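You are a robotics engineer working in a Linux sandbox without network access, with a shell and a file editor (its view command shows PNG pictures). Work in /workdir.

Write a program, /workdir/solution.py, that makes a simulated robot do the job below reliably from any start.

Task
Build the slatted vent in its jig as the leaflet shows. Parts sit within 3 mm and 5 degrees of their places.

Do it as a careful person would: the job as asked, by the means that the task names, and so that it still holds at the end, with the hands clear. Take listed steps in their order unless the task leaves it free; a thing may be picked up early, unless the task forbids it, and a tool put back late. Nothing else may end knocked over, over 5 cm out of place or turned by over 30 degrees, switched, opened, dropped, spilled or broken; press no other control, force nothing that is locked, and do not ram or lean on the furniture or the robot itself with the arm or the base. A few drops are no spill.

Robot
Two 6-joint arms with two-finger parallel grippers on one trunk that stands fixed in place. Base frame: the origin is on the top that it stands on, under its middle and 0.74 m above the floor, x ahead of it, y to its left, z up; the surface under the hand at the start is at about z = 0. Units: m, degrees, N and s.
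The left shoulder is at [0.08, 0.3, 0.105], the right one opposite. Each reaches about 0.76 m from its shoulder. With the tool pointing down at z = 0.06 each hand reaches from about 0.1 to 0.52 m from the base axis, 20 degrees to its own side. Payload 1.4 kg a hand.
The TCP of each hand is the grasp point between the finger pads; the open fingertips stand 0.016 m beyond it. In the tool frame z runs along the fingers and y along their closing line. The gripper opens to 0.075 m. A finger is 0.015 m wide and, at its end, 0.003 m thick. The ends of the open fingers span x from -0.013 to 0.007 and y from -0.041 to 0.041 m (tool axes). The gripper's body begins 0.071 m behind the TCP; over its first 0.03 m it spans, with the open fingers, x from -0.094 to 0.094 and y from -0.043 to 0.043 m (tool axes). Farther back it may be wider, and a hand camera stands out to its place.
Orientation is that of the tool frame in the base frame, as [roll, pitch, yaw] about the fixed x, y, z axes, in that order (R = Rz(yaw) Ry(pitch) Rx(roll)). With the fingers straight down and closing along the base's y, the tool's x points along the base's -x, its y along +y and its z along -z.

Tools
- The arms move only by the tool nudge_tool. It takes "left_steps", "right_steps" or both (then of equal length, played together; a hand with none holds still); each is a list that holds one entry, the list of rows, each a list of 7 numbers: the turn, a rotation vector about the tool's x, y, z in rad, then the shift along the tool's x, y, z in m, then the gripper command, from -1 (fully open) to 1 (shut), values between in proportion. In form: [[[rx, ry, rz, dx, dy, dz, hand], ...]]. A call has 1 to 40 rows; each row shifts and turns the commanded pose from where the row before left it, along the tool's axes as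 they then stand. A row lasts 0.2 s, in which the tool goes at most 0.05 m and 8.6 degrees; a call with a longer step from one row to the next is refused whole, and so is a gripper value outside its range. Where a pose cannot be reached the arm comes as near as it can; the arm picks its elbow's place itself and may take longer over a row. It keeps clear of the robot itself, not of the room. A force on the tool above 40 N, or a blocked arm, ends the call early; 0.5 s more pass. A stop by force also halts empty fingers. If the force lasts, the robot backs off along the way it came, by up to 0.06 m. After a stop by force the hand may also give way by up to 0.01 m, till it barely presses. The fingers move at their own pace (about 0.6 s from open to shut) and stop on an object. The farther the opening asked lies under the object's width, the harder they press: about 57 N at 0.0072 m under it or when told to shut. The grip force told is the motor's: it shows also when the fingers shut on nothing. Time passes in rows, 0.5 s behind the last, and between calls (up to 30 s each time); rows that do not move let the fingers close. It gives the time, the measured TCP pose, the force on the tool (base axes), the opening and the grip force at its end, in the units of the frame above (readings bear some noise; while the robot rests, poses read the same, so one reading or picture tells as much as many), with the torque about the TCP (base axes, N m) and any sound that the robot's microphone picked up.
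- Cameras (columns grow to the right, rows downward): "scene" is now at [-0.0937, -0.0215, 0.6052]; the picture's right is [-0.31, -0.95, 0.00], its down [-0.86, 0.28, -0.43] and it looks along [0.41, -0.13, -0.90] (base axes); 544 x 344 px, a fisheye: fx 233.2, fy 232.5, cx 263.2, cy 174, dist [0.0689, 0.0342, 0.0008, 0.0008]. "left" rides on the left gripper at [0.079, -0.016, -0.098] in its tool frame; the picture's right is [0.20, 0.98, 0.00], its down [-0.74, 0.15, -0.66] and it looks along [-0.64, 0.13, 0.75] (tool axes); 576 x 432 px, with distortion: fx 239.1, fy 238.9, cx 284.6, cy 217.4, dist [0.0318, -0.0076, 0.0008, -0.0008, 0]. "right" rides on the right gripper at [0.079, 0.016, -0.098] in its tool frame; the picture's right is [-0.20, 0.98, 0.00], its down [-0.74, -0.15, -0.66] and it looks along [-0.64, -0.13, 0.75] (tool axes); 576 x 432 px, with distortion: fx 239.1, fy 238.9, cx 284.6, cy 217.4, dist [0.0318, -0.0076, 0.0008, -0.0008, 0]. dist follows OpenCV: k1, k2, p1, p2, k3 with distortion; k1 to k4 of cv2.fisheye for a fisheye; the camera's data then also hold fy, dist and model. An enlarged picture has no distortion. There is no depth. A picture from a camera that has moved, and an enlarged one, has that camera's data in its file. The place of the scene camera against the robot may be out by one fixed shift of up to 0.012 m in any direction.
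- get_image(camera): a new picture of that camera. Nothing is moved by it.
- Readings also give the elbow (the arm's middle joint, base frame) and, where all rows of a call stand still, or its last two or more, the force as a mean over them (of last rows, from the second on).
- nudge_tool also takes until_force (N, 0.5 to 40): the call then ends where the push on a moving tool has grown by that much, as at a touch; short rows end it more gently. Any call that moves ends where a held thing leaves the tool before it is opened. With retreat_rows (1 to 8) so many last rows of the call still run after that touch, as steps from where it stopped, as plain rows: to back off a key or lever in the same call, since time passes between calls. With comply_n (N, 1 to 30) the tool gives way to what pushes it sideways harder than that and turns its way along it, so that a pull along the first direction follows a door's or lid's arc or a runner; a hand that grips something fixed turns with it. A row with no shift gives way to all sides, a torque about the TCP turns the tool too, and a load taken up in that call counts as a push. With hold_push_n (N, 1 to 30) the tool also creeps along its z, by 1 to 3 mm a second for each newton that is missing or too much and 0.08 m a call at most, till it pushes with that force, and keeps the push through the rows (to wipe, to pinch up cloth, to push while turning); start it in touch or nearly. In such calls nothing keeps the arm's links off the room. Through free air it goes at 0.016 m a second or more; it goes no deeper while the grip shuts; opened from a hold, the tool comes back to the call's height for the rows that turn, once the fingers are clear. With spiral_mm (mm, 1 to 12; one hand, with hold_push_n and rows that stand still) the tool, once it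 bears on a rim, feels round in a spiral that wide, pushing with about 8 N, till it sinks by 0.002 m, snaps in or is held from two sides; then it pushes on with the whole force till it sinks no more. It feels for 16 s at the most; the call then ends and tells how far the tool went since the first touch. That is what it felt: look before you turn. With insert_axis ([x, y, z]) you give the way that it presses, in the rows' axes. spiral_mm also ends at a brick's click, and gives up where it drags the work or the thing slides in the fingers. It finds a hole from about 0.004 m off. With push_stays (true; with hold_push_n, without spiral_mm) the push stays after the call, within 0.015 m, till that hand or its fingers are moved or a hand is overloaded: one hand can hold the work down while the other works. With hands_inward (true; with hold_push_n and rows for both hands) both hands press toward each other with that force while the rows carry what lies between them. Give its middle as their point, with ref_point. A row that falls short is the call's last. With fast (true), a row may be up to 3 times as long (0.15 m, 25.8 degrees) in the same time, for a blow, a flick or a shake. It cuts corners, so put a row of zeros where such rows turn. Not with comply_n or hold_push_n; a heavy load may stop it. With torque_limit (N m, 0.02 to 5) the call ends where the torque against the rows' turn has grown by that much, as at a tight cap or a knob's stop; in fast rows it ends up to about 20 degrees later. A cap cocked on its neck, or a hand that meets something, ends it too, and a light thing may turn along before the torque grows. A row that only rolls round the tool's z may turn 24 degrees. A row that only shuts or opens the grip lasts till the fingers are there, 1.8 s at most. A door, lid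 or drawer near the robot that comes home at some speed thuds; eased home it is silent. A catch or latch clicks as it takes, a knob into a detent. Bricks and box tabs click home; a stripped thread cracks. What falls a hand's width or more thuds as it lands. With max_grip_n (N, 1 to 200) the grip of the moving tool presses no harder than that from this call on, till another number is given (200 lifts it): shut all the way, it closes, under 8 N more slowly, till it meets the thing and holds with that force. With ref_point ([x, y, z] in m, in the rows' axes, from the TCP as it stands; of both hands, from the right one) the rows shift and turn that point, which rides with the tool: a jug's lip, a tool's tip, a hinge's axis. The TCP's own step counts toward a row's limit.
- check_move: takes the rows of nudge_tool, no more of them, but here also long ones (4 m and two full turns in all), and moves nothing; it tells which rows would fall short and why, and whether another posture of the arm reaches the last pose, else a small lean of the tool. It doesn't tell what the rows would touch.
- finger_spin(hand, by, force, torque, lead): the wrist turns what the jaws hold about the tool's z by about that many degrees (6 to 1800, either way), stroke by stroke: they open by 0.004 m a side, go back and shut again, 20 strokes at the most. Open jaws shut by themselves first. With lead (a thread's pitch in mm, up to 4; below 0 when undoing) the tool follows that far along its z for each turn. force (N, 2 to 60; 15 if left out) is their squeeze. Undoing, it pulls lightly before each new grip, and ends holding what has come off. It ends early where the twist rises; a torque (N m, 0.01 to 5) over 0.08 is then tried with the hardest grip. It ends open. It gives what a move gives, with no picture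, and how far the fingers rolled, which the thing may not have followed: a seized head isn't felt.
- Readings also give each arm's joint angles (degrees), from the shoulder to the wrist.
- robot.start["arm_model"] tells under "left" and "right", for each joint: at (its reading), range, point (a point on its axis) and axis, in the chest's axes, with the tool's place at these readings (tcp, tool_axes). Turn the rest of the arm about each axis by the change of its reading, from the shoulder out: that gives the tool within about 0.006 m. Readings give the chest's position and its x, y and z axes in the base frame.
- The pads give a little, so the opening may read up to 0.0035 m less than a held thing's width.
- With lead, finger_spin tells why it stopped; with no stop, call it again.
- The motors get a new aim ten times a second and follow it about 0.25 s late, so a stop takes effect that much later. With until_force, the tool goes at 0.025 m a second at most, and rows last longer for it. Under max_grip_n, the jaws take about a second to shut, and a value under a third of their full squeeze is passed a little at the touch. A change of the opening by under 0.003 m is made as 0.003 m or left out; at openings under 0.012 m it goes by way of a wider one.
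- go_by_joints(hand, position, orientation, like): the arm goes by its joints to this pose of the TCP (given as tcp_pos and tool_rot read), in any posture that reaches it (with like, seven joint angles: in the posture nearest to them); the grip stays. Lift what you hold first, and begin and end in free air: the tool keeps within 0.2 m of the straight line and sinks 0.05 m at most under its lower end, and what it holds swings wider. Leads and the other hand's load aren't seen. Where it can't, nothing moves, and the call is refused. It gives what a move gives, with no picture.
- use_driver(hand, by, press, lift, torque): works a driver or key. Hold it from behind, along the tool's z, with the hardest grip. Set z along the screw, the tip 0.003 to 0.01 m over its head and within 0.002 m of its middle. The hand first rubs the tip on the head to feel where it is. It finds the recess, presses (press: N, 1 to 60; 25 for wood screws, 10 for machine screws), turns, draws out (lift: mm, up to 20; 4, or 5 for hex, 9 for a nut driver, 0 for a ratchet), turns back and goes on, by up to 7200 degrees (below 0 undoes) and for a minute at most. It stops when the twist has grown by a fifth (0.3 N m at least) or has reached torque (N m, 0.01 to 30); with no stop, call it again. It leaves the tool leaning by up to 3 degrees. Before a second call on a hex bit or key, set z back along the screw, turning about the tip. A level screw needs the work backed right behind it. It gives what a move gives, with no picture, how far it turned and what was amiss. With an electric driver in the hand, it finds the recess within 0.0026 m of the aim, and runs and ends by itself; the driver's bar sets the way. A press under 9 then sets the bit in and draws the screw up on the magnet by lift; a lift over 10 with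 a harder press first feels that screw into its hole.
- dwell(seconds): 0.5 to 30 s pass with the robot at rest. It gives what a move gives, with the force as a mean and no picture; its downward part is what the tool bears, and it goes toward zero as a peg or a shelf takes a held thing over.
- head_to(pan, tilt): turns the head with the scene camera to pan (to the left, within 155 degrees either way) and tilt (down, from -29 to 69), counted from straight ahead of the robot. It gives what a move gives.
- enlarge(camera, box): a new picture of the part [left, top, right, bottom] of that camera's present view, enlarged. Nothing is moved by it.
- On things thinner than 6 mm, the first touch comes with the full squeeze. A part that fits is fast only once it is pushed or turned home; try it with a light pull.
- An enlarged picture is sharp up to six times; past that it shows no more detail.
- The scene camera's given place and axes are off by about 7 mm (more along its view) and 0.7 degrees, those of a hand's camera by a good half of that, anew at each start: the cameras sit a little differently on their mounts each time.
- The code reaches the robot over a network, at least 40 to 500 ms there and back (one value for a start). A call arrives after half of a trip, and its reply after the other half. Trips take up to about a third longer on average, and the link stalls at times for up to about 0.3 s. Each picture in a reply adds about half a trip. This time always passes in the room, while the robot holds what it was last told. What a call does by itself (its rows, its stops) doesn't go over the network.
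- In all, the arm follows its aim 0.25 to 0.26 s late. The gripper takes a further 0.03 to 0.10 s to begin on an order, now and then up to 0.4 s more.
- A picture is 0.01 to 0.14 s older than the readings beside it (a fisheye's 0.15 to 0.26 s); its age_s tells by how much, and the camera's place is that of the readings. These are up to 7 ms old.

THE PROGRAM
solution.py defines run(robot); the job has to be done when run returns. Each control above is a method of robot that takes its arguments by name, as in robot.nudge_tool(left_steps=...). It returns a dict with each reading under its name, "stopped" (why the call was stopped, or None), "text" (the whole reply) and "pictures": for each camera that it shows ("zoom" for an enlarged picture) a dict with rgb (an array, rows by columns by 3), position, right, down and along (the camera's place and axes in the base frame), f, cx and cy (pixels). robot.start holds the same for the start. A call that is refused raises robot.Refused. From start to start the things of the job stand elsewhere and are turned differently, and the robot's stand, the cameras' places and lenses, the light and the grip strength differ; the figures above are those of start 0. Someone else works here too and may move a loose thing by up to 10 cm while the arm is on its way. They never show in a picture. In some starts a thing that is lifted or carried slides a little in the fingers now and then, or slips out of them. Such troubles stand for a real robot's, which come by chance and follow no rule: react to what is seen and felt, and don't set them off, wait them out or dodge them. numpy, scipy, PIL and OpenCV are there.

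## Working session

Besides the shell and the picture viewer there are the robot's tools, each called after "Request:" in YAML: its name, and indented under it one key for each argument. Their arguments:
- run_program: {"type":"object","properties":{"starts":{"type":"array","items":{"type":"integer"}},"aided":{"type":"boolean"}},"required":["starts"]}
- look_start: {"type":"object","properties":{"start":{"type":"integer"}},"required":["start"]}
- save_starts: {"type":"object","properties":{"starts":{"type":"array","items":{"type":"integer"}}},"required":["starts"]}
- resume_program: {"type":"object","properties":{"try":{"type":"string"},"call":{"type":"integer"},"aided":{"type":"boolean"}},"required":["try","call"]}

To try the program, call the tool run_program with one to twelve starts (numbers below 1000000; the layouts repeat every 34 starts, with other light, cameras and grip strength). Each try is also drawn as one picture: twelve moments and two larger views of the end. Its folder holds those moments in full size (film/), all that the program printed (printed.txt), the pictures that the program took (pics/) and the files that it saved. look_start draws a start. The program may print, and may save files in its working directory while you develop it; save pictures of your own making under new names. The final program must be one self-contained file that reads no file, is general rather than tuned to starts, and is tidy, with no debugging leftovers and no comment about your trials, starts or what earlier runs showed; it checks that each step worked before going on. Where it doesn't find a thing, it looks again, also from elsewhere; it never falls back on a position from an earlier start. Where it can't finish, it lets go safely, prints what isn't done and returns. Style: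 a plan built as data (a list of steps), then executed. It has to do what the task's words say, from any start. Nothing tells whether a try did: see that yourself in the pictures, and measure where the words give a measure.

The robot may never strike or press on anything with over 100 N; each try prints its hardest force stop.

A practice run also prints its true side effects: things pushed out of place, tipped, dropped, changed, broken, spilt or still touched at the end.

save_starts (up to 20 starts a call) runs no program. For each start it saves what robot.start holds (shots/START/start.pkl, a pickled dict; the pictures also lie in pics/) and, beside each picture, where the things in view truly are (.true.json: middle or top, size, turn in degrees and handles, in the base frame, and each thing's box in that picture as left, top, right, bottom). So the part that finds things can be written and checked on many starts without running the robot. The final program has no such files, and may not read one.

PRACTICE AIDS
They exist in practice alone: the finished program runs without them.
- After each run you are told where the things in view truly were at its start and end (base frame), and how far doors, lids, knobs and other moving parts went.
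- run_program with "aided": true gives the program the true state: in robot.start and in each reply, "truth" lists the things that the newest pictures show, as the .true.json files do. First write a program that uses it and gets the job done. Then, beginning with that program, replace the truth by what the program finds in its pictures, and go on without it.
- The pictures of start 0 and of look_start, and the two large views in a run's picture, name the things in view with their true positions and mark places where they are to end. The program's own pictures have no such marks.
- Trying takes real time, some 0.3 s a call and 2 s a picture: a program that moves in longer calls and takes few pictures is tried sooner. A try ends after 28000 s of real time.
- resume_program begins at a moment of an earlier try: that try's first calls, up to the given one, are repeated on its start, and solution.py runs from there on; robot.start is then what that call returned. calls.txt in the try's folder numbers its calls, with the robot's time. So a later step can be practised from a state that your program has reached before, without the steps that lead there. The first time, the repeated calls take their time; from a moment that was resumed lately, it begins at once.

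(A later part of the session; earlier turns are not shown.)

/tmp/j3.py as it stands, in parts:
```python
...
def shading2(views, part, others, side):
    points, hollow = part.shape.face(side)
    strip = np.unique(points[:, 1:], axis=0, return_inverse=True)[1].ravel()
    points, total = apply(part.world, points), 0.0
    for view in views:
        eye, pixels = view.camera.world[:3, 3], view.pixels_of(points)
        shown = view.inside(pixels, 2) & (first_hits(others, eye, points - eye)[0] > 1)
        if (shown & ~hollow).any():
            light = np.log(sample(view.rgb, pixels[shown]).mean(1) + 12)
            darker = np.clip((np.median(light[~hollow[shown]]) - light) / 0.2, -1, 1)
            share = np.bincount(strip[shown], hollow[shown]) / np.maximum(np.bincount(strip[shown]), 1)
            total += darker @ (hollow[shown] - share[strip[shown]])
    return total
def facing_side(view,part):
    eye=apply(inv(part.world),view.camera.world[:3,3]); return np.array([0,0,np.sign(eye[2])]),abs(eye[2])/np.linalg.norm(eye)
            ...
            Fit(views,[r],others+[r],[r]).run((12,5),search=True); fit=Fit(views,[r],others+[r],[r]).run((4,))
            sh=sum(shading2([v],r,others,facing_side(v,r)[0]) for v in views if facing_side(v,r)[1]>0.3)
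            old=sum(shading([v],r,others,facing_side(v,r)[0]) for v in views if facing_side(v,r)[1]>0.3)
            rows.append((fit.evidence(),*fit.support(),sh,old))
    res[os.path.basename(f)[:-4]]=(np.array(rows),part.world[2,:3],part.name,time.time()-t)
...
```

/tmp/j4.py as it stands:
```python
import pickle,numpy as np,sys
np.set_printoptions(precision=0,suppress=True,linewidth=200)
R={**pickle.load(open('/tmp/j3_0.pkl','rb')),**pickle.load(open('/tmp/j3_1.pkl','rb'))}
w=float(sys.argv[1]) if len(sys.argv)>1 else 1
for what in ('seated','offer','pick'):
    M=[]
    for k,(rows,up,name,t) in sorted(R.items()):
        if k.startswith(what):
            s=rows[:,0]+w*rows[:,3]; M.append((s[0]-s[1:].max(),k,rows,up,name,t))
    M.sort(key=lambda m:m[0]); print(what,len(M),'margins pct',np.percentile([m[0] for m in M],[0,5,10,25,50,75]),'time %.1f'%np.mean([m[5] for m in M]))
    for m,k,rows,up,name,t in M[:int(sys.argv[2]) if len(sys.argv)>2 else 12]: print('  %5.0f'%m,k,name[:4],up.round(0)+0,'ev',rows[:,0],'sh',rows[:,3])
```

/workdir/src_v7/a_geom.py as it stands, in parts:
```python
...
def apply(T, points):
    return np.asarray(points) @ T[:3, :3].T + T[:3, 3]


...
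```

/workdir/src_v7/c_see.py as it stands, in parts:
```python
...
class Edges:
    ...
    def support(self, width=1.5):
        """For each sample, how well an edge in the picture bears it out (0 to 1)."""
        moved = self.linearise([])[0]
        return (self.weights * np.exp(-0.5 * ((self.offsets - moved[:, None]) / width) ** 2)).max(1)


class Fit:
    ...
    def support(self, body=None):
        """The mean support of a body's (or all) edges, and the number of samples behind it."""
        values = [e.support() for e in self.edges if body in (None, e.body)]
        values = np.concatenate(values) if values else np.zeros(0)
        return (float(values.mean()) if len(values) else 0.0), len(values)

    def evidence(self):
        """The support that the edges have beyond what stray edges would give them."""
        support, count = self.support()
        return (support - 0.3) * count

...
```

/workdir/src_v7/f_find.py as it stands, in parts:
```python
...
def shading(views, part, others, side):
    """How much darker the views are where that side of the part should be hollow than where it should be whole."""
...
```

```bash
cd /workdir && python3 /tmp/j4.py 1 62 | grep -v "029_start50_1[0-9][0-9][0-9]\|029_start50_2[0-9][0-9][0-9]\|seated_" | cut -c1-170 | head -75; grep -E "PICK|SETBACK|SURVEY" runs/029_start58/log.txt | head -14 | cut -c1-250
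```

```text
seated 99 margins pct [-271.  -65.   87.  141.  157.  176.] time 2.9
offer 37 margins pct [-122. -118. -107.  -40.   -2.   30.] time 1.5
    -40 offer_028_start55_450 near [ 1. -1.  0.] ev [-22. -17. -10. -13. -18. -24. -13. -15.] sh [-17. -27. -10. -29.   0.  25. -29.  -8.]
    -39 offer_029_start50_173 far  [-1.  1.  0.] ev [41. 26. 22. 34. 21. 51. 37. 22.] sh [ 83. -15. -10.  13.  10. 113.  13. -10.]
    -27 offer_029_start50_109 far  [0. 0. 1.] ev [45. 28. 31. 59. 22. 48. 66. 31.] sh [10. 15.  1. 17. 13. 30. 16.  1.]
    -19 offer_029_start38_230 far  [0. 1. 0.] ev [73. 36. 33. 90. 33. 77. 96. 33.] sh [14. 29. -3. -6. 29. 28. -6. -3.]
     -6 offer_028_start55_120 near [ 0. -1.  1.] ev [10. -1.  3.  5.  8.  0.  5.  3.] sh [ 15. -18.  -9.  26. -12.  10.  26.  -9.]
      4 offer_025_start30_230 near [ 0. -1.  0.] ev [ 4. -2.  2.  3.  1.  1.  3.  2.] sh [  2.  -9.  -8. -17.  -1.   1. -18.  -9.]
      7 offer_028_start55_73 near [ 0. -1.  0.] ev [  5. -13. -11.  -0.  -9.   4.  -0.  -7.] sh [ 27.  19. -15. -15.  30.  21. -15. -15.]
      8 offer_028_start59_265 far  [1. 0. 1.] ev [36.  6.  9. 36. 12. 37. 35.  9.] sh [131.  18. -19.  23.   7. 122.  23. -19.]
     14 offer_029_start55_75 near [-1. -1.  1.] ev [19. 19. 25.  5. 22. 18.  5. 25.] sh [102.   6.  -7.  24.  12.  89.  25.  -7.]
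     17 offer_028_start55_487 near [ 0. -1.  1.] ev [21. 22. 27.  7. 24. 20.  7. 25.] sh [105.   9.  -6.  25.  15.  89.  25.  -6.]
     20 offer_025_start25_208 near [0. 1. 1.] ev [32. 27. 31. 16. 27. 29. 16. 36.] sh [118.  18.  -1.  22.  22. 102.  22.  -6.]
     20 offer_029_start64_71 near [ 0. -1.  1.] ev [22. 17. 20.  8. 19. 20.  8. 20.] sh [111.   2.  -9.  27.  12.  93.  27.  -9.]
     24 offer_029_start38_165 near [0. 0. 1.] ev [55. 40. 40. 35. 49. 46. 35. 47.] sh [86. 23. 13. 24. 38. 72. 24. 12.]
     30 offer_029_start47_83 near [ 0. -1.  0.] ev [20. -1. -3.  3.  7. 17.  3.  3.] sh [121.   6. -13.  24.  21.  94.  24. -13.]
     31 offer_028_start54_75 near [ 0. -1.  1.] ev [39. 23. 29. 14. 24. 30. 14. 30.] sh [103.   9.  -6.  25.  19.  82.  25.  -6.]
     31 offer_029_start58_200 far  [ 0. -1.  0.] ev [16.  7.  4.  6. 11. 12.  6.  4.] sh [110.  18. -16.  24.  31.  83.  25. -16.]
     34 offer_029_start52_76 near [ 0. -1.  0.] ev [  9. -10. -15. -10. -18.   1.  -9. -19.] sh [100.  23. -13.  17.  10.  75.  17. -13.]
     34 offer_029_start38_746 near [0. 0. 1.] ev [67. 50. 50. 34. 50. 50. 34. 45.] sh [86. 38. 28. 20. 13. 69. 20. 28.]
     48 offer_029_start38_790 near [1. 1. 1.] ev [70. 54. 56. 43. 55. 60. 42. 54.] sh [105.  37.   9.  25.  23.  67.  25.  10.]
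     69 offer_028_start57_126 far  [ 0. -1.  0.] ev [26. 10.  9. 17.  0. 29. 25.  9.] sh [105.  -3. -11.  21.  -3.  32.  22. -11.]
     72 offer_028_start58_137 far  [0. 1. 1.] ev [67. 51. 40. 62. 46. 74. 72. 40.] sh [111.  16.   2.  18.  13.  32.  18.   2.]
     84 offer_029_start55_172 far  [1. 1. 0.] ev [70. 55. 44. 82. 46. 68. 77. 44.] sh [118.  23.   7.  22.  11.  20.  22.   7.]
    101 offer_028_start60_109 far  [1. 0. 1.] ev [48. 24. 21. 41. 26. 40. 37. 21.] sh [122.  23. -20.  22.  16.  29.  21. -20.]
pick 176 margins pct [-130.  -67.  -33.   -0.   22.   59.] time 1.3
   -130 pick_029_start58_148 far  [0. 0. 1.] ev [ 10.  91. 121.  26.  86.  15.  26. 115.] sh [-3. -3. 15. 12. 19. -8. 14. 13.]
   -115 pick_029_start58_136 far  [0. 0. 1.] ev [  2.  81. 103.  22.  72.   7.  22.  95.] sh [-15.  12.  -1.   9.  20. -18.  10.  -1.]
    -69 pick_029_start50_60 near [0. 0. 1.] ev [ 87.  93. 105.  66. 110. 106.  66. 123.] sh [ 55.  26.  -5.  18.  27. 104.  18.  -6.]
    -64 pick_028_start59_227 far  [0. 0. 1.] ev [-11.  43.  48.  -1.  40.  -8.  -2.  45.] sh [ 15. -12.   9.  22.  28.  69.  22.  11.]
    -52 pick_028_start55_356 near [ 0.  1. -1.] ev [ -4.  22.  30.  -8.  22.  -5. -12.  28.] sh [-29.  -4. -24. -45.  -3. -28. -35. -40.]
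    -50 pick_028_start55_276 near [0. 1. 0.] ev [-20.  18.  30. -28.  18. -19. -22.  27.] sh [0. 0. 0. 0. 0. 0. 0. 0.]
    -30 pick_028_start55_257 near [0. 1. 0.] ev [-17.  -5. -10. -19.  -5. -13. -20.  -8.] sh [-25. -32. -35.  -1. -32. -24. -40.  -4.]
    -29 pick_028_start55_298 near [ 0.  1. -1.] ev [-29. -11. -17. -30. -11. -33. -36. -15.] sh [-28. -29. -21.  -5. -29. -27. -26. -13.]
    -26 pick_029_start55_129 far  [0. 0. 1.] ev [ 82.  84.  54.  56.  73. 112.  56.  54.] sh [146.  26. -29.  31.   8. 142.  31. -29.]
    -24 pick_028_start59_214 far  [0. 0. 1.] ev [-20.   6.  17.  -9.   6. -14.  -9.  16.] sh [45. 35. 14. 28. 43. 46. 29. 14.]
    -22 pick_028_start55_205 near [0. 1. 0.] ev [-35. -13. -21. -32. -13. -46. -45. -19.] sh [0. 0. 0. 0. 0. 0. 0. 0.]
    -20 pick_028_start55_183 near [0. 1. 0.] ev [-34. -14. -21. -32. -14. -34. -39. -18.] sh [0. 0. 0. 0. 0. 0. 0. 0.]
    -18 pick_028_start59_201 far  [0. 1. 0.] ev [25. 42. 26. 24. 22. 25. 24. 17.] sh [0. 0. 0. 0. 0. 0. 0. 0.]
    -17 pick_028_start55_335 near [0. 1. 0.] ev [-26. -10. -16. -29.  -9. -29. -32. -15.] sh [0. 0. 0. 0. 0. 0. 0. 0.]
    -13 pick_028_start55_146 near [0. 1. 0.] ev [-28. -16. -22. -24. -16. -25. -40. -22.] sh [0. 0. 0. 0. 0. 0. 0. 0.]
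    -11 pick_025_start30_208 near [ 0. -1. -1.] ev [46. 15.  4. 56. 23. 39. 57. 14.] sh [0. 0. 0. 0. 0. 0. 0. 0.]
     -9 pick_028_start55_106 near [ 0. -1.  0.] ev [26. -4.  2. 32. -1. 26. 35. -4.] sh [0. 0. 0. 0. 0. 0. 0. 0.]
     -7 pick_029_start58_162 far  [0. 0. 1.] ev [-23. -11.  -5. -24.  -8. -22. -22.  -5.] sh [32. 19. 21. 23. 25. -8. 19. 21.]
     -6 pick_028_start62_110 far  [0. 0. 1.] ev [66. 41. 39. 81. 42. 59. 67. 39.] sh [65. 18. 18. 27. 26. 79. -3.  4.]
     -3 pick_028_start59_186 far  [0. 1. 1.] ev [10. -2. -7.  9.  4. 13.  9.  4.] sh [0. 0. 0. 0. 0. 0. 0. 0.]
     -2 pick_028_start55_397 near [ 0. -1.  0.] ev [ 35. -24. -50.  18. -34.  37.  18. -45.] sh [0. 0. 0. 0. 0. 0. 0. 0.]
     -2 pick_029_start43_58 near [0. 0. 1.] ev [73. 70. 78. 48. 84. 68. 48. 93.] sh [104.  15. -20.  23.  12. 111.  23. -20.]
     -0 pick_028_start55_372 near [ 0. -1.  0.] ev [-11. -29. -31. -11. -19. -11. -11. -21.] sh [0. 0. 0. 0. 0. 0. 0. 0.]
     -0 pick_025_start30_170 near [ 0. -1. -1.] ev [36. 21. 22. 36. 27. 36. 36. 19.] sh [0. 0. 0. 0. 0. 0. 0. 0.]
     -0 pick_028_start55_162 near [ 0. -1.  0.] ev [ -6. -27. -33.  -6. -28.  -6.  -6. -30.] sh [0. 0. 0. 0. 0. 0. 0. 0.]
     -0 pick_029_start38_113 far  [0. 1. 0.] ev [40. 14.  7. 40. 10. 40. 40.  8.] sh [0. 0. 0. 0. 0. 0. 0. 0.]
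     -0 pick_028_start55_222 near [ 0. -1.  0.] ev [-13. -37. -41. -13. -34. -13. -13. -39.] sh [0. 0. 0. 0. 0. 0. 0. 0.]
     -0 pick_029_start52_63 near [ 0. -1.  0.] ev [37. 12.  8. 37.  3. 37. 37. 10.] sh [0. 0. 0. 0. 0. 0. 0. 0.]
     -0 pick_029_start50_156 far  [0. 1. 0.] ev [48. 32. 35. 48. 34. 48. 48. 31.] sh [0. 0. 0. 0. 0. 0. 0. 0.]
     -0 pick_029_start38_216 far  [0. 1. 0.] ev [55. 40. 42. 55. 39. 55. 55. 36.] sh [0. 0. 0. 0. 0. 0. 0. 0.]
     -0 pick_029_start47_64 near [ 0. -1.  0.] ev [28. -0.  0. 28.  5. 28. 28.  3.] sh [0. 0. 0. 0. 0. 0. 0. 0.]
      0 pick_029_start55_152 far  [0. 1. 0.] ev [37. 22. 19. 37. 21. 37. 37. 11.] sh [0. 0. 0. 0. 0. 0. 0. 0.]
      0 pick_029_start50_95 far  [0. 1. 0.] ev [77. 45. 42. 77. 47. 77. 77. 53.] sh [0. 0. 0. 0. 0. 0. 0. 0.]
      0 pick_028_start54_60 near [ 0. -1.  0.] ev [29. -2.  4. 29. -3. 29. 29. -1.] sh [0. 0. 0. 0. 0. 0. 0. 0.]
      0 pick_029_start55_60 near [ 0. -1.  0.] ev [29.  1.  3. 29.  1. 29. 29. -1.] sh [0. 0. 0. 0. 0. 0. 0. 0.]
      0 pick_028_start58_123 far  [0. 1. 0.] ev [44. 28. 27. 44. 26. 44. 44. 23.] sh [0. 0. 0. 0. 0. 0. 0. 0.]
      0 pick_028_start55_472 near [ 0. -1.  0.] ev [26.  3.  1. 26.  4. 26. 26. -2.] sh [0. 0. 0. 0. 0. 0. 0. 0.]
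      0 pick_029_start64_58 near [ 0. -1.  0.] ev [32.  3.  7. 32.  8. 32. 32.  4.] sh [0. 0. 0. 0. 0. 0. 0. 0.]
      0 pick_029_start36_36 near [0. 0. 1.] ev [88. 73. 70. 56. 90. 87. 56. 88.] sh [122.  28. -22.  26.  20. 122.  26. -22.]
      0 pick_028_start55_431 near [ 0. -1.  0.] ev [ 32. -12. -17.  32. -11.  32.  32. -18.] sh [0. 0. 0. 0. 0. 0. 0. 0.]
      1 pick_028_start55_314 near [ 0. -1.  0.] ev [ -8. -38. -46. -10. -29.  -9. -10. -32.] sh [0. 0. 0. 0. 0. 0. 0. 0.]
      1 pick_028_start55_238 near [ 0. -1.  0.] ev [ -3. -45. -46.  -5. -35.  -4.  -5. -29.] sh [0. 0. 0. 0. 0. 0. 0. 0.]
      3 pick_024_start46_44 near [0. 0. 1.] ev [76. 65. 67. 50. 65. 70. 50. 74.] sh [123.  26. -22.  25.  23. 125.  25. -22.]
      4 pick_028_start62_46 near [0. 0. 1.] ev [83. 62. 68. 54. 83. 81. 54. 78.] sh [111.  13. -20.  22.  15. 109.  22. -20.]
      7 pick_029_start50_35 near [0. 0. 1.] ev [ 97. 103. 119.  67. 110.  95.  67. 125.] sh [124.  13. -19.  25.  28. 119.  25. -19.]
      7 pick_025_start22_35 near [0. 0. 1.] ev [ 87.  98. 115.  57. 105.  82.  58. 121.] sh [131.  22. -16.  26.  15. 129.  26. -16.]
  23    46 SURVEY missing {} jig [307.73  -8.7 ] []
  32    98 PICK near jamb at [314. 193.  23.] up [-0.  0.  1.] left cost 0.0 z [ 0.  0. -1.] tip [ 0.  0. -1.] tilt 0 open 38 short 0
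  50   138  SETBACK injected drop
  60   148   SURVEY missing {} jig [307.73  -8.7 ] []
  60   148 PICK near jamb at [313. 186.  23.] up [0. 0. 1.] left cost 0.5 z [ 0.17  0.   -0.98] tip [ 0.  0. -0.] tilt 0 open 38 short 0
 105   223 PICK far jamb at [303. 474.  23.] up [-0.  0.  1.] left cost 0.5 z [ 0.17  0.   -0.98] tip [ 0.  0. -0.] tilt 0 open 38 short 0
 124   255  SETBACK injected drop
 134   265   SURVEY missing {} jig [307.73  -8.7 ] []
 134   265 PICK far jamb at [300. 461.  23.] up [0. 0. 1.] left cost 0.0 z [-0.  0. -1.] tip [ 0.  0. -1.] tilt 0 open 38 short 0
 136   283  SETBACK the far jamb is not where it was
 146   294   SURVEY missing {} jig [307.73  -8.7 ] []
 146   294 PICK far jamb at [271. 466.  23.] up [-0.  0.  1.] left cost 0.5 z [ 0.17 -0.   -0.98] tip [ 0.  0. -0.] tilt 0 open 38 short 0
 150   315  SETBACK the far jamb is not where it was
 160   326   SURVEY missing {} jig [307.73  -8.7 ] []
```

```bash
cd /workdir && python3 - <<'E'
s=open('/tmp/j3.py').read()
s=s.replace("points, total = apply(part.world, points), 0.0","points, total = apply(part.world, points), np.zeros(2)")
s=s.replace("total += darker @ (hollow[shown] - share[strip[shown]])","pattern = hollow[shown] - share[strip[shown]]; total += (darker @ pattern, pattern @ pattern)")
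s=s.replace("sh=sum(shading2([v],r,others,facing_side(v,r)[0]) for v in views if facing_side(v,r)[1]>0.3)","sh=np.zeros(2)+sum(shading2([v],r,others,facing_side(v,r)[0]) for v in views if facing_side(v,r)[1]>0.3)")
s=s.replace("            old=sum(shading([v],r,others,facing_side(v,r)[0]) for v in views if facing_side(v,r)[1]>0.3)\n","")
s=s.replace("rows.append((fit.evidence(),*fit.support(),sh,old))","rows.append((fit.evidence(),*fit.support(),*sh))")
open('/tmp/j3.py','w').write(s)
s=open('/tmp/j4.py').read()
s=s.replace("s=rows[:,0]+w*rows[:,3];","rows[:,3]-=float(sys.argv[3])*rows[:,4]; s=rows[:,0]+w*rows[:,3];").replace("'sh',rows[:,3])","'sh',rows[:,3],'sup %.2f>%.2f'%(rows[0,1],rows[(rows[:,0]+w*rows[:,3]).argmax(),1]))")
open('/tmp/j4.py','w').write(s)
E
(python3 /tmp/j3.py 0 & python3 /tmp/j3.py 1; wait) 2>&1 | tail -5; python3 /tmp/j4.py 1.5 40 0.33 | grep -v "029_start50_1[0-9][0-9][0-9]\|029_start50_2[0-9][0-9][0-9]" | awk '/^[a-z]/{n=0} {n++} n<=17' | cut -c1-190
```

```text
seated 99 margins pct [-377. -160.  108.  183.  207.  230.] time 2.7
   -377 seated_029_start38_363 far  [0. 0. 1.] ev [104.  74.  77. 185.  76.  99. 120.  78.] sh [-133. -128.  -45.   64. -160.  -46.   53.  -44.] sup 0.45>0.58
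   -362 seated_029_start38_384 far  [0. 0. 1.] ev [ 68.  50.  59. 136.  50.  73.  83.  59.] sh [-135. -149.  -78.   60. -157.  -68.   53.  -77.] sup 0.40>0.51
   -355 seated_029_start50_212 far  [0. 0. 1.] ev [ 90.  91.  73.  79.  95. 203.  99.  73.] sh [ 72. -11. -58.  47. -74. 234.  47. -58.] sup 0.45>0.62
   -206 seated_029_start50_92 near [0. 0. 1.] ev [ 96.  18.  10.  63.  30. 118.  63.  20.] sh [ 78. -38. -80.  44. -58. 201.  44. -82.] sup 0.56>0.59
   -161 seated_029_start38_411 far  [0. 0. 1.] ev [ 59.  47.  53. 112.  47.  51.  53.  48.] sh [-41. -50.  12.  31. -57. -38.  28.  12.] sup 0.43>0.58
   -160 seated_029_start38_398 far  [0. 0. 1.] ev [ 63.  49.  51. 120.  48.  57.  57.  48.] sh [-38. -49.   0.  30. -55. -43.  27.  -0.] sup 0.43>0.59
     59 seated_025_start27_104 near [0. 0. 1.] ev [107.  43.  13.  62.  38.  94.  62.  15.] sh [128.  19.  14.  52. -60.  98.  53.  13.] sup 0.60>0.60
     84 seated_025_start27_136 far  [0. 0. 1.] ev [188.  79.  68. 105.  88. 100.  90.  69.] sh [ 101.  -21.  -80.   35. -116.  103.   37.  -79.] sup 0.59>0.59
     87 seated_028_start55_525 near [0. 0. 1.] ev [123.  41.  31.  72.  31. 100.  72.  20.] sh [157.  -2.   9.  58. -69. 114.  59.   9.] sup 0.60>0.60
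     89 seated_029_start55_124 near [0. 0. 1.] ev [121.  47.  45.  68.  36.  97.  68.  34.] sh [162.   2.  11.  60. -62. 119.  60.  11.] sup 0.59>0.59
    113 seated_029_start47_127 near [0. 0. 1.] ev [108.  49.  49.  62.  39.  92.  62.  38.] sh [184.  13.  10.  57. -48. 119.  58.  11.] sup 0.58>0.58
    119 seated_028_start54_168 far  [0. 0. 1.] ev [204.  89.  71. 114.  91. 110.  98.  72.] sh [ 137.  -42. -103.   41. -116.  120.   47. -102.] sup 0.62>0.62
    139 seated_028_start61_83 near [0. 0. 1.] ev [108.  46.  26.  63.  33.  95.  63.  24.] sh [176. -10.  -7.  60. -43.  92.  59.  -5.] sup 0.59>0.59
    150 seated_029_start36_66 near [0. 0. 1.] ev [107.  36.  10.  61.  34.  86.  61.  15.] sh [ 198.  -54. -113.   55.  -56.  112.   56. -113.] sup 0.60>0.60
    157 seated_029_start55_214 far  [0. 0. 1.] ev [147.  66.  51.  92.  64.  77.  73.  51.] sh [145. -18.  26.  -6. -60.  87.  20.  27.] sup 0.61>0.61
    163 seated_025_start29_142 far  [0. 0. 1.] ev [184.  90.  69.  93.  94.  88.  72.  69.] sh [164. -11. -72.  41. -88. 120.  40. -71.] sup 0.60>0.60
offer 37 margins pct [-178. -171. -156.  -92.  -43.   42.] time 0.9
    -90 offer_028_start55_450 near [ 1. -1.  0.] ev [-22. -17. -10. -13. -18. -24. -13. -15.] sh [-67. -68. -15. -39. -40. -21. -39. -13.] sup 0.12>0.17
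    -86 offer_029_start50_109 far  [0. 0. 1.] ev [45. 28. 31. 59. 22. 48. 66. 31.] sh [-37. -34.  -9.   7. -32. -22.   6.  -9.] sup 0.54>0.64
    -59 offer_028_start55_120 near [ 0. -1.  1.] ev [10. -1.  3.  5.  8.  0.  5.  3.] sh [-27. -64. -19.  16. -53. -38.  16. -19.] sup 0.38>0.36
    -54 offer_029_start50_173 far  [-1.  1.  0.] ev [41. 26. 22. 34. 21. 51. 37. 22.] sh [ 35. -61. -20.   3. -36.  65.   3. -20.] sup 0.51>0.56
    -47 offer_029_start38_230 far  [0. 1. 0.] ev [73. 36. 33. 90. 33. 77. 96. 33.] sh [-31. -21. -13. -16. -18. -22. -16. -13.] sup 0.74>0.82
    -40 offer_025_start30_230 near [ 0. -1.  0.] ev [ 4. -2.  2.  3.  1.  1.  3.  2.] sh [-47. -60. -18. -27. -50. -51. -28. -19.] sup 0.40>0.50
      7 offer_028_start55_73 near [ 0. -1.  0.] ev [  5. -13. -11.  -0.  -9.   4.  -0.  -7.] sh [-16. -26. -25. -25. -11. -27. -25. -25.] sup 0.33>0.33
     10 offer_028_start59_265 far  [1. 0. 1.] ev [36.  6.  9. 36. 12. 37. 35.  9.] sh [ 84. -29. -29.  13. -44.  76.  13. -29.] sup 0.49>0.49
     22 offer_025_start25_208 near [0. 1. 1.] ev [32. 27. 31. 16. 27. 29. 16. 36.] sh [ 71. -29. -11.  12. -28.  59.  12. -16.] sup 0.61>0.61
     24 offer_029_start38_165 near [0. 0. 1.] ev [55. 40. 40. 35. 49. 46. 35. 47.] sh [ 41. -21.   3.  14.  -9.  30.  14.   2.] sup 0.68>0.68
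     26 offer_029_start55_75 near [-1. -1.  1.] ev [19. 19. 25.  5. 22. 18.  5. 25.] sh [ 58. -39. -17.  14. -29.  41.  15. -17.] sup 0.45>0.45
     30 offer_028_start55_487 near [ 0. -1.  1.] ev [21. 22. 27.  7. 24. 20.  7. 25.] sh [ 61. -36. -16.  15. -27.  42.  15. -16.] sup 0.47>0.47
     36 offer_029_start64_71 near [ 0. -1.  1.] ev [22. 17. 20.  8. 19. 20.  8. 20.] sh [ 66. -44. -19.  17. -30.  44.  17. -19.] sup 0.47>0.47
     42 offer_029_start52_76 near [ 0. -1.  0.] ev [  9. -10. -15. -10. -18.   1.  -9. -19.] sh [ 53. -18. -23.   7. -34.  30.   7. -23.] sup 0.36>0.36
     47 offer_028_start54_75 near [ 0. -1.  1.] ev [39. 23. 29. 14. 24. 30. 14. 30.] sh [ 60. -35. -16.  15. -22.  35.  15. -16.] sup 0.59>0.59
     49 offer_029_start47_83 near [ 0. -1.  0.] ev [20. -1. -3.  3.  7. 17.  3.  3.] sh [ 76. -40. -23.  14. -21.  46.  14. -23.] sup 0.43>0.43
pick 176 margins pct [-194.  -72.  -49.   -0.   24.   69.] time 1.1
   -194 pick_029_start58_148 far  [0. 0. 1.] ev [ 10.  91. 121.  26.  86.  15.  26. 115.] sh [-50. -54.   5.   2. -27. -59.   4.   3.] sup 0.35>0.79
   -177 pick_029_start58_136 far  [0. 0. 1.] ev [  2.  81. 103.  22.  72.   7.  22.  95.] sh [-62. -38. -11.  -1. -26. -68.   0. -11.] sup 0.31>0.76
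    -99 pick_029_start50_60 near [0. 0. 1.] ev [ 87.  93. 105.  66. 110. 106.  66. 123.] sh [  4. -17. -15.   8. -23.  58.   8. -16.] sup 0.83>0.87
    -99 pick_028_start59_227 far  [0. 0. 1.] ev [-11.  43.  48.  -1.  40.  -8.  -2.  45.] sh [-27. -57.   0.  13. -17.  31.  14.   2.] sup 0.22>0.56
    -64 pick_028_start55_356 near [ 0.  1. -1.] ev [ -4.  22.  30.  -8.  22.  -5. -12.  28.] sh [-38. -13. -56. -74. -13. -37. -67. -68.] sup 0.28>0.63
    -62 pick_029_start58_162 far  [0. 0. 1.] ev [-23. -11.  -5. -24.  -8. -22. -22.  -5.] sh [-19. -27.  11.  13. -25. -49.   9.  11.] sup 0.14>0.23
    -50 pick_028_start55_276 near [0. 1. 0.] ev [-20.  18.  30. -28.  18. -19. -22.  27.] sh [0. 0. 0. 0. 0. 0. 0. 0.] sup 0.21>0.59
    -48 pick_028_start59_214 far  [0. 0. 1.] ev [-20.   6.  17.  -9.   6. -14.  -9.  16.] sh [-1. -6.  7. 18.  5. -4. 19.  7.] sup 0.17>0.44
    -29 pick_029_start55_129 far  [0. 0. 1.] ev [ 82.  84.  54.  56.  73. 112.  56.  54.] sh [ 96. -20. -39.  21. -42.  95.  21. -39.] sup 0.92>0.92
    -22 pick_028_start55_205 near [0. 1. 0.] ev [-35. -13. -21. -32. -13. -46. -45. -19.] sh [0. 0. 0. 0. 0. 0. 0. 0.] sup 0.14>0.08
    -20 pick_028_start55_183 near [0. 1. 0.] ev [-34. -14. -21. -32. -14. -34. -39. -18.] sh [0. 0. 0. 0. 0. 0. 0. 0.] sup 0.14>0.09
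    -18 pick_028_start62_110 far  [0. 0. 1.] ev [66. 41. 39. 81. 42. 59. 67. 39.] sh [ 15. -26.   8.  17. -24.  33. -13.  -6.] sup 0.63>0.61
    -18 pick_028_start55_298 near [ 0.  1. -1.] ev [-29. -11. -17. -30. -11. -33. -36. -15.] sh [-38. -39. -59. -40. -38. -36. -66. -47.] sup 0.15>0.16
    -18 pick_028_start59_201 far  [0. 1. 0.] ev [25. 42. 26. 24. 22. 25. 24. 17.] sh [0. 0. 0. 0. 0. 0. 0. 0.] sup 0.52>0.40
    -17 pick_028_start55_335 near [0. 1. 0.] ev [-26. -10. -16. -29.  -9. -29. -32. -15.] sh [0. 0. 0. 0. 0. 0. 0. 0.] sup 0.17>0.13
    -13 pick_028_start55_146 near [0. 1. 0.] ev [-28. -16. -22. -24. -16. -25. -40. -22.] sh [0. 0. 0. 0. 0. 0. 0. 0.] sup 0.22>0.12
```

```bash
cd /workdir && grep -E "STEP|PICK|INSERT|SET_DOWN|HAND_OVER|PUSH |SETBACK|INJECT|STOPPED|SURVEY|SEATED|FOUND|presence|KeyError|RECOVER" runs/029_start41/log.txt | cut -c1-230 | awk '/INJECT/{n++} n>=2' | head -70
```

```text
 738  1490  INJECT drop 0.96 [330. 123. 103.]
 740  1494  SETBACK injected drop
 740  1494 RECOVER
 751  1512   SURVEY missing {'end board': 1, 'dowel': 2} jig [316.     0.74] [('short facing', [325.0, 123.0, 72.0], [-0.02, 0.01, 1.0], 'est-true [ 2.9  0.3 -3. ] y-93.0 t1')]
 756  1536   SURVEY missing {'end board': 1, 'dowel': 2} jig [316.     0.74] [('short facing', [322.0, 122.0, 75.0], [-0.02, 0.01, 1.0], 'est-true [ 0.4 -0.7  0.3] y-93.0 t1')]
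 760  1543   SURVEY missing {'end board': 1, 'dowel': 2} jig [316.     0.74] [('short facing', [323.0, 122.0, 75.0], [-0.02, 0.0, 1.0], 'est-true [ 0.9 -1.2 -0.5] y-93.0 t1')]
 764  1551   SURVEY missing {'end board': 1, 'dowel': 2} jig [316.     0.74] [('short facing', [323.0, 121.0, 74.0], [-0.02, 0.01, 1.0], 'est-true [ 1.4 -1.7 -1.3] y-93.0 t1')]
 768  1559   SURVEY missing {'end board': 1, 'dowel': 2} jig [316.     0.74] [('short facing', [323.0, 121.0, 74.0], [-0.02, 0.01, 1.0], 'est-true [ 1.4 -1.7 -1.3] y-93.0 t1')]
 774  1577   SURVEY missing {'end board': 1, 'dowel': 2} jig [316.     0.74] [('short facing', [323.0, 121.0, 74.0], [-0.02, 0.01, 1.0], 'est-true [ 1.4 -1.7 -1.3] y-93.0 t1')]
 778  1584   SURVEY missing {'end board': 1, 'dowel': 2} jig [316.     0.74] [('short facing', [323.0, 121.0, 74.0], [-0.02, 0.01, 1.0], 'est-true [ 1.4 -1.7 -1.3] y-93.0 t1')]
 782  1592   SURVEY missing {'end board': 1, 'dowel': 2} jig [316.     0.74] [('short facing', [323.0, 121.0, 74.0], [-0.02, 0.01, 1.0], 'est-true [ 1.4 -1.7 -1.3] y-93.0 t1')]
 786  1600   SURVEY missing {'end board': 1, 'dowel': 2} jig [316.     0.74] [('short facing', [323.0, 121.0, 74.0], [-0.02, 0.01, 1.0], 'est-true [ 1.4 -1.7 -1.3] y-93.0 t1')]
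 786  1600 ==== STEP left end board real 1666s
 792  1608  SURVEY missing {'end board': 1, 'dowel': 2} jig [316.     0.74] [('short facing', [323.0, 121.0, 74.0], [-0.02, 0.01, 1.0], 'est-true [ 1.4 -1.7 -1.3] y-93.0 t1')]
 797  1624  SURVEY missing {'end board': 1, 'dowel': 2} jig [316.     0.74] [('short facing', [322.0, 122.0, 75.0], [-0.02, 0.01, 1.0], 'est-true [ 0.3 -0.9  0.1] y-93.0 t1')]
 801  1631  SURVEY missing {'end board': 1, 'dowel': 2} jig [316.     0.74] [('short facing', [323.0, 122.0, 75.0], [-0.02, 0.0, 1.0], 'est-true [ 1.1 -1.2 -0.4] y-93.0 t1')]
 805  1639  SURVEY missing {'end board': 1, 'dowel': 2} jig [316.     0.74] [('short facing', [324.0, 121.0, 74.0], [-0.02, 0.01, 1.0], 'est-true [ 1.5 -1.7 -1.1] y-93.0 t1')]
 809  1646  SURVEY missing {'end board': 1, 'dowel': 2} jig [316.     0.74] [('short facing', [324.0, 121.0, 74.0], [-0.02, 0.01, 1.0], 'est-true [ 1.5 -1.7 -1.1] y-93.0 t1')]
 815  1665  SURVEY missing {'end board': 1, 'dowel': 2} jig [316.     0.74] [('short facing', [324.0, 121.0, 74.0], [-0.02, 0.01, 1.0], 'est-true [ 1.5 -1.7 -1.1] y-93.0 t1')]
 819  1671  SURVEY missing {'end board': 1, 'dowel': 2} jig [316.     0.74] [('short facing', [324.0, 121.0, 74.0], [-0.02, 0.01, 1.0], 'est-true [ 1.5 -1.7 -1.1] y-93.0 t1')]
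 823  1680  SURVEY missing {'dowel': 2} jig [316.     0.74] [('short facing', [324.0, 121.0, 74.0], [-0.02, 0.01, 1.0], 'est-true [ 1.5 -1.7 -1.1] y-93.0 t1'), ('end board', [337.0, -266.0, 22.0], [0.0, 1.0, -0.0], 'est-true [  25
 827  1687  SURVEY missing {'dowel': 2} jig [316.     0.74] [('short facing', [324.0, 121.0, 74.0], [-0.02, 0.01, 1.0], 'est-true [ 1.5 -1.7 -1.1] y-93.0 t1'), ('end board', [337.0, -265.0, 21.0], [0.0, 1.0, -0.0], 'est-true [  25
 827  1687 PICK short facing at [327. 122.  74.] up [-0.02  0.01  1.  ] left cost 0.0 z [-0.  0. -1.] tip [-0.  0. -4.] tilt 0 open 56 short 0
    actual = np.array([apply(self.seated[host].world @ inv(STEPS[host].home), point)
KeyError: 'near left dowel'
 840  1721 RECOVER
 843  1729  SET_DOWN [455. 101.   6.] left cost 0.9 z [ 0.01  0.   -1.  ] tip [-0. -0. -3.] tilt 0 open 46 short 2
 881  1786   SURVEY missing {'end board': 1, 'dowel': 2} jig [316.     0.74] []
 886  1807   SURVEY missing {'end board': 1, 'dowel': 2} jig [316.     0.74] []
 890  1814   SURVEY missing {'end board': 1} jig [316.     0.74] [('dowel', [283.0, 118.0, 52.0], [-0.82, 0.06, 0.57], 'est-true [-97.9 -18.1  -3.2] y-11.0 t1'), ('dowel', [307.0, 115.0, 49.0], [-0.8, -0.07, 0.6], 'est-true [-74.2
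 893  1823   SURVEY missing {'end board': 1} jig [316.     0.74] [('dowel', [283.0, 118.0, 52.0], [-0.82, 0.06, 0.57], 'est-true [-97.9 -18.1  -3.2] y-11.0 t1'), ('dowel', [312.0, 115.0, 49.0], [-0.83, -0.04, 0.56], 'est-true [-68
 896  1829   SURVEY missing {'end board': 1} jig [316.     0.74] [('dowel', [283.0, 118.0, 52.0], [-0.82, 0.06, 0.57], ''), ('dowel', [312.0, 115.0, 49.0], [-0.83, -0.04, 0.56], '')]
 901  1846   SURVEY missing {'end board': 1} jig [316.     0.74] [('dowel', [283.0, 118.0, 52.0], [-0.82, 0.06, 0.57], 'est-true [ 40.1 254.9  -3.2] y146.0 t2'), ('dowel', [312.0, 115.0, 49.0], [-0.83, -0.04, 0.56], 'est-true [-68
 904  1851   SURVEY missing {'end board': 1} jig [316.     0.74] [('dowel', [283.0, 118.0, 52.0], [-0.82, 0.06, 0.57], 'est-true [ 40.1 254.9  -3.2] y146.0 t2'), ('dowel', [312.0, 115.0, 49.0], [-0.83, -0.04, 0.56], 'est-true [-68
 907  1858   SURVEY missing {'end board': 1} jig [316.     0.74] [('dowel', [283.0, 118.0, 52.0], [-0.82, 0.06, 0.57], 'est-true [-97.9 253.9  -3.2] y-90.0 t0'), ('dowel', [312.0, 115.0, 49.0], [-0.83, -0.04, 0.56], 'est-true [-68
 910  1864   SURVEY missing {'end board': 1} jig [316.     0.74] [('dowel', [283.0, 118.0, 52.0], [-0.82, 0.06, 0.57], ''), ('dowel', [312.0, 115.0, 49.0], [-0.83, -0.04, 0.56], '')]
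 911  1864  presence 28.5
 912  1864  FOUND_IN_SEAT left end board 0.003922468661583227
 912  1864 PUSH end board at [315. 122.  39.] by [  0.  -0. -13.] left cost 0.3 z [-0.   -0.01 -1.  ] tip [36.  0. 28.] tilt 0 open 0 short 0
 919  1889  SETBACK a part has been moved
 919  1889 RECOVER
 929  1902   SURVEY missing {'dowel': 2} jig [316.     0.74] []
 934  1922   SURVEY missing {'dowel': 2} jig [316.     0.74] []
 938  1928   SURVEY missing {'dowel': 2} jig [316.     0.74] []
 942  1936   SURVEY missing {'dowel': 2} jig [316.     0.74] []
 946  1944   SURVEY missing {'dowel': 2} jig [316.     0.74] []
 952  1962   SURVEY missing {'dowel': 2} jig [316.     0.74] []
 956  1968   SURVEY missing {'dowel': 2} jig [316.     0.74] []
 960  1976   SURVEY missing {'dowel': 2} jig [316.     0.74] []
 964  1984   SURVEY missing {'dowel': 2} jig [316.     0.74] []
 964  1984 PUSH end board at [315. 124.  37.] by [  0.  -0. -13.] left cost 0.3 z [-0.   -0.01 -1.  ] tip [36.  0. 28.] tilt 0 open 0 short 0
 980  2027  presence 42.6
 980  2027  SEATED left end board out 0.3 est-true [ 0.1 -0.2  0.3] y90.0 t0 [ -0.9  -0.4   0.3| 0.06 -0.04  0.13]
 980  2027 ==== STEP near left dowel real 1930s
 986  2037  SURVEY missing {'dowel': 2} jig [316.     0.74] []
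 991  2052  SURVEY missing {'dowel': 2} jig [316.     0.74] []
 995  2058  SURVEY missing {'dowel': 2} jig [316.     0.74] []
 999  2066  SURVEY missing {'dowel': 2} jig [316.     0.74] []
1003  2073  SURVEY missing {'dowel': 2} jig [316.     0.74] []
1009  2092  SURVEY missing {'dowel': 2} jig [316.     0.74] []
1013  2098  SURVEY missing {'dowel': 2} jig [316.     0.74] []
1017  2106  SURVEY missing {'dowel': 1} jig [316.     0.74] [('dowel', [337.0, -292.0, 28.0], [0.03, -0.14, 0.99], 'est-true [ -44.5 -155.8  -27. ] y-90.0 t0')]
1021  2115  SURVEY missing {'dowel': 1} jig [316.     0.74] [('dowel', [338.0, -290.0, 30.0], [0.23, -0.18, 0.95], 'est-true [ -43.  -154.1  -24.9] y-90.0 t0')]
1021  2115 PICK dowel at [ 343. -289.   30.] up [ 0.23 -0.18  0.95] right cost 1.0 z [ 0.34  0.   -0.94] tip [ 0.  0. 10.] tilt 0 open 28 short 0
1025  2126  SETBACK the dowel is not where it was
1025  2126 RECOVER
1031  2137  presence 6.7
1032  2137  FOUND_IN_SEAT near left dowel 0.0002569725662904398
1037  2137   SURVEY missing {'dowel': 1} jig [316.     0.74] []
1042  2159   SURVEY missing {'dowel': 1} jig [316.     0.74] []
```

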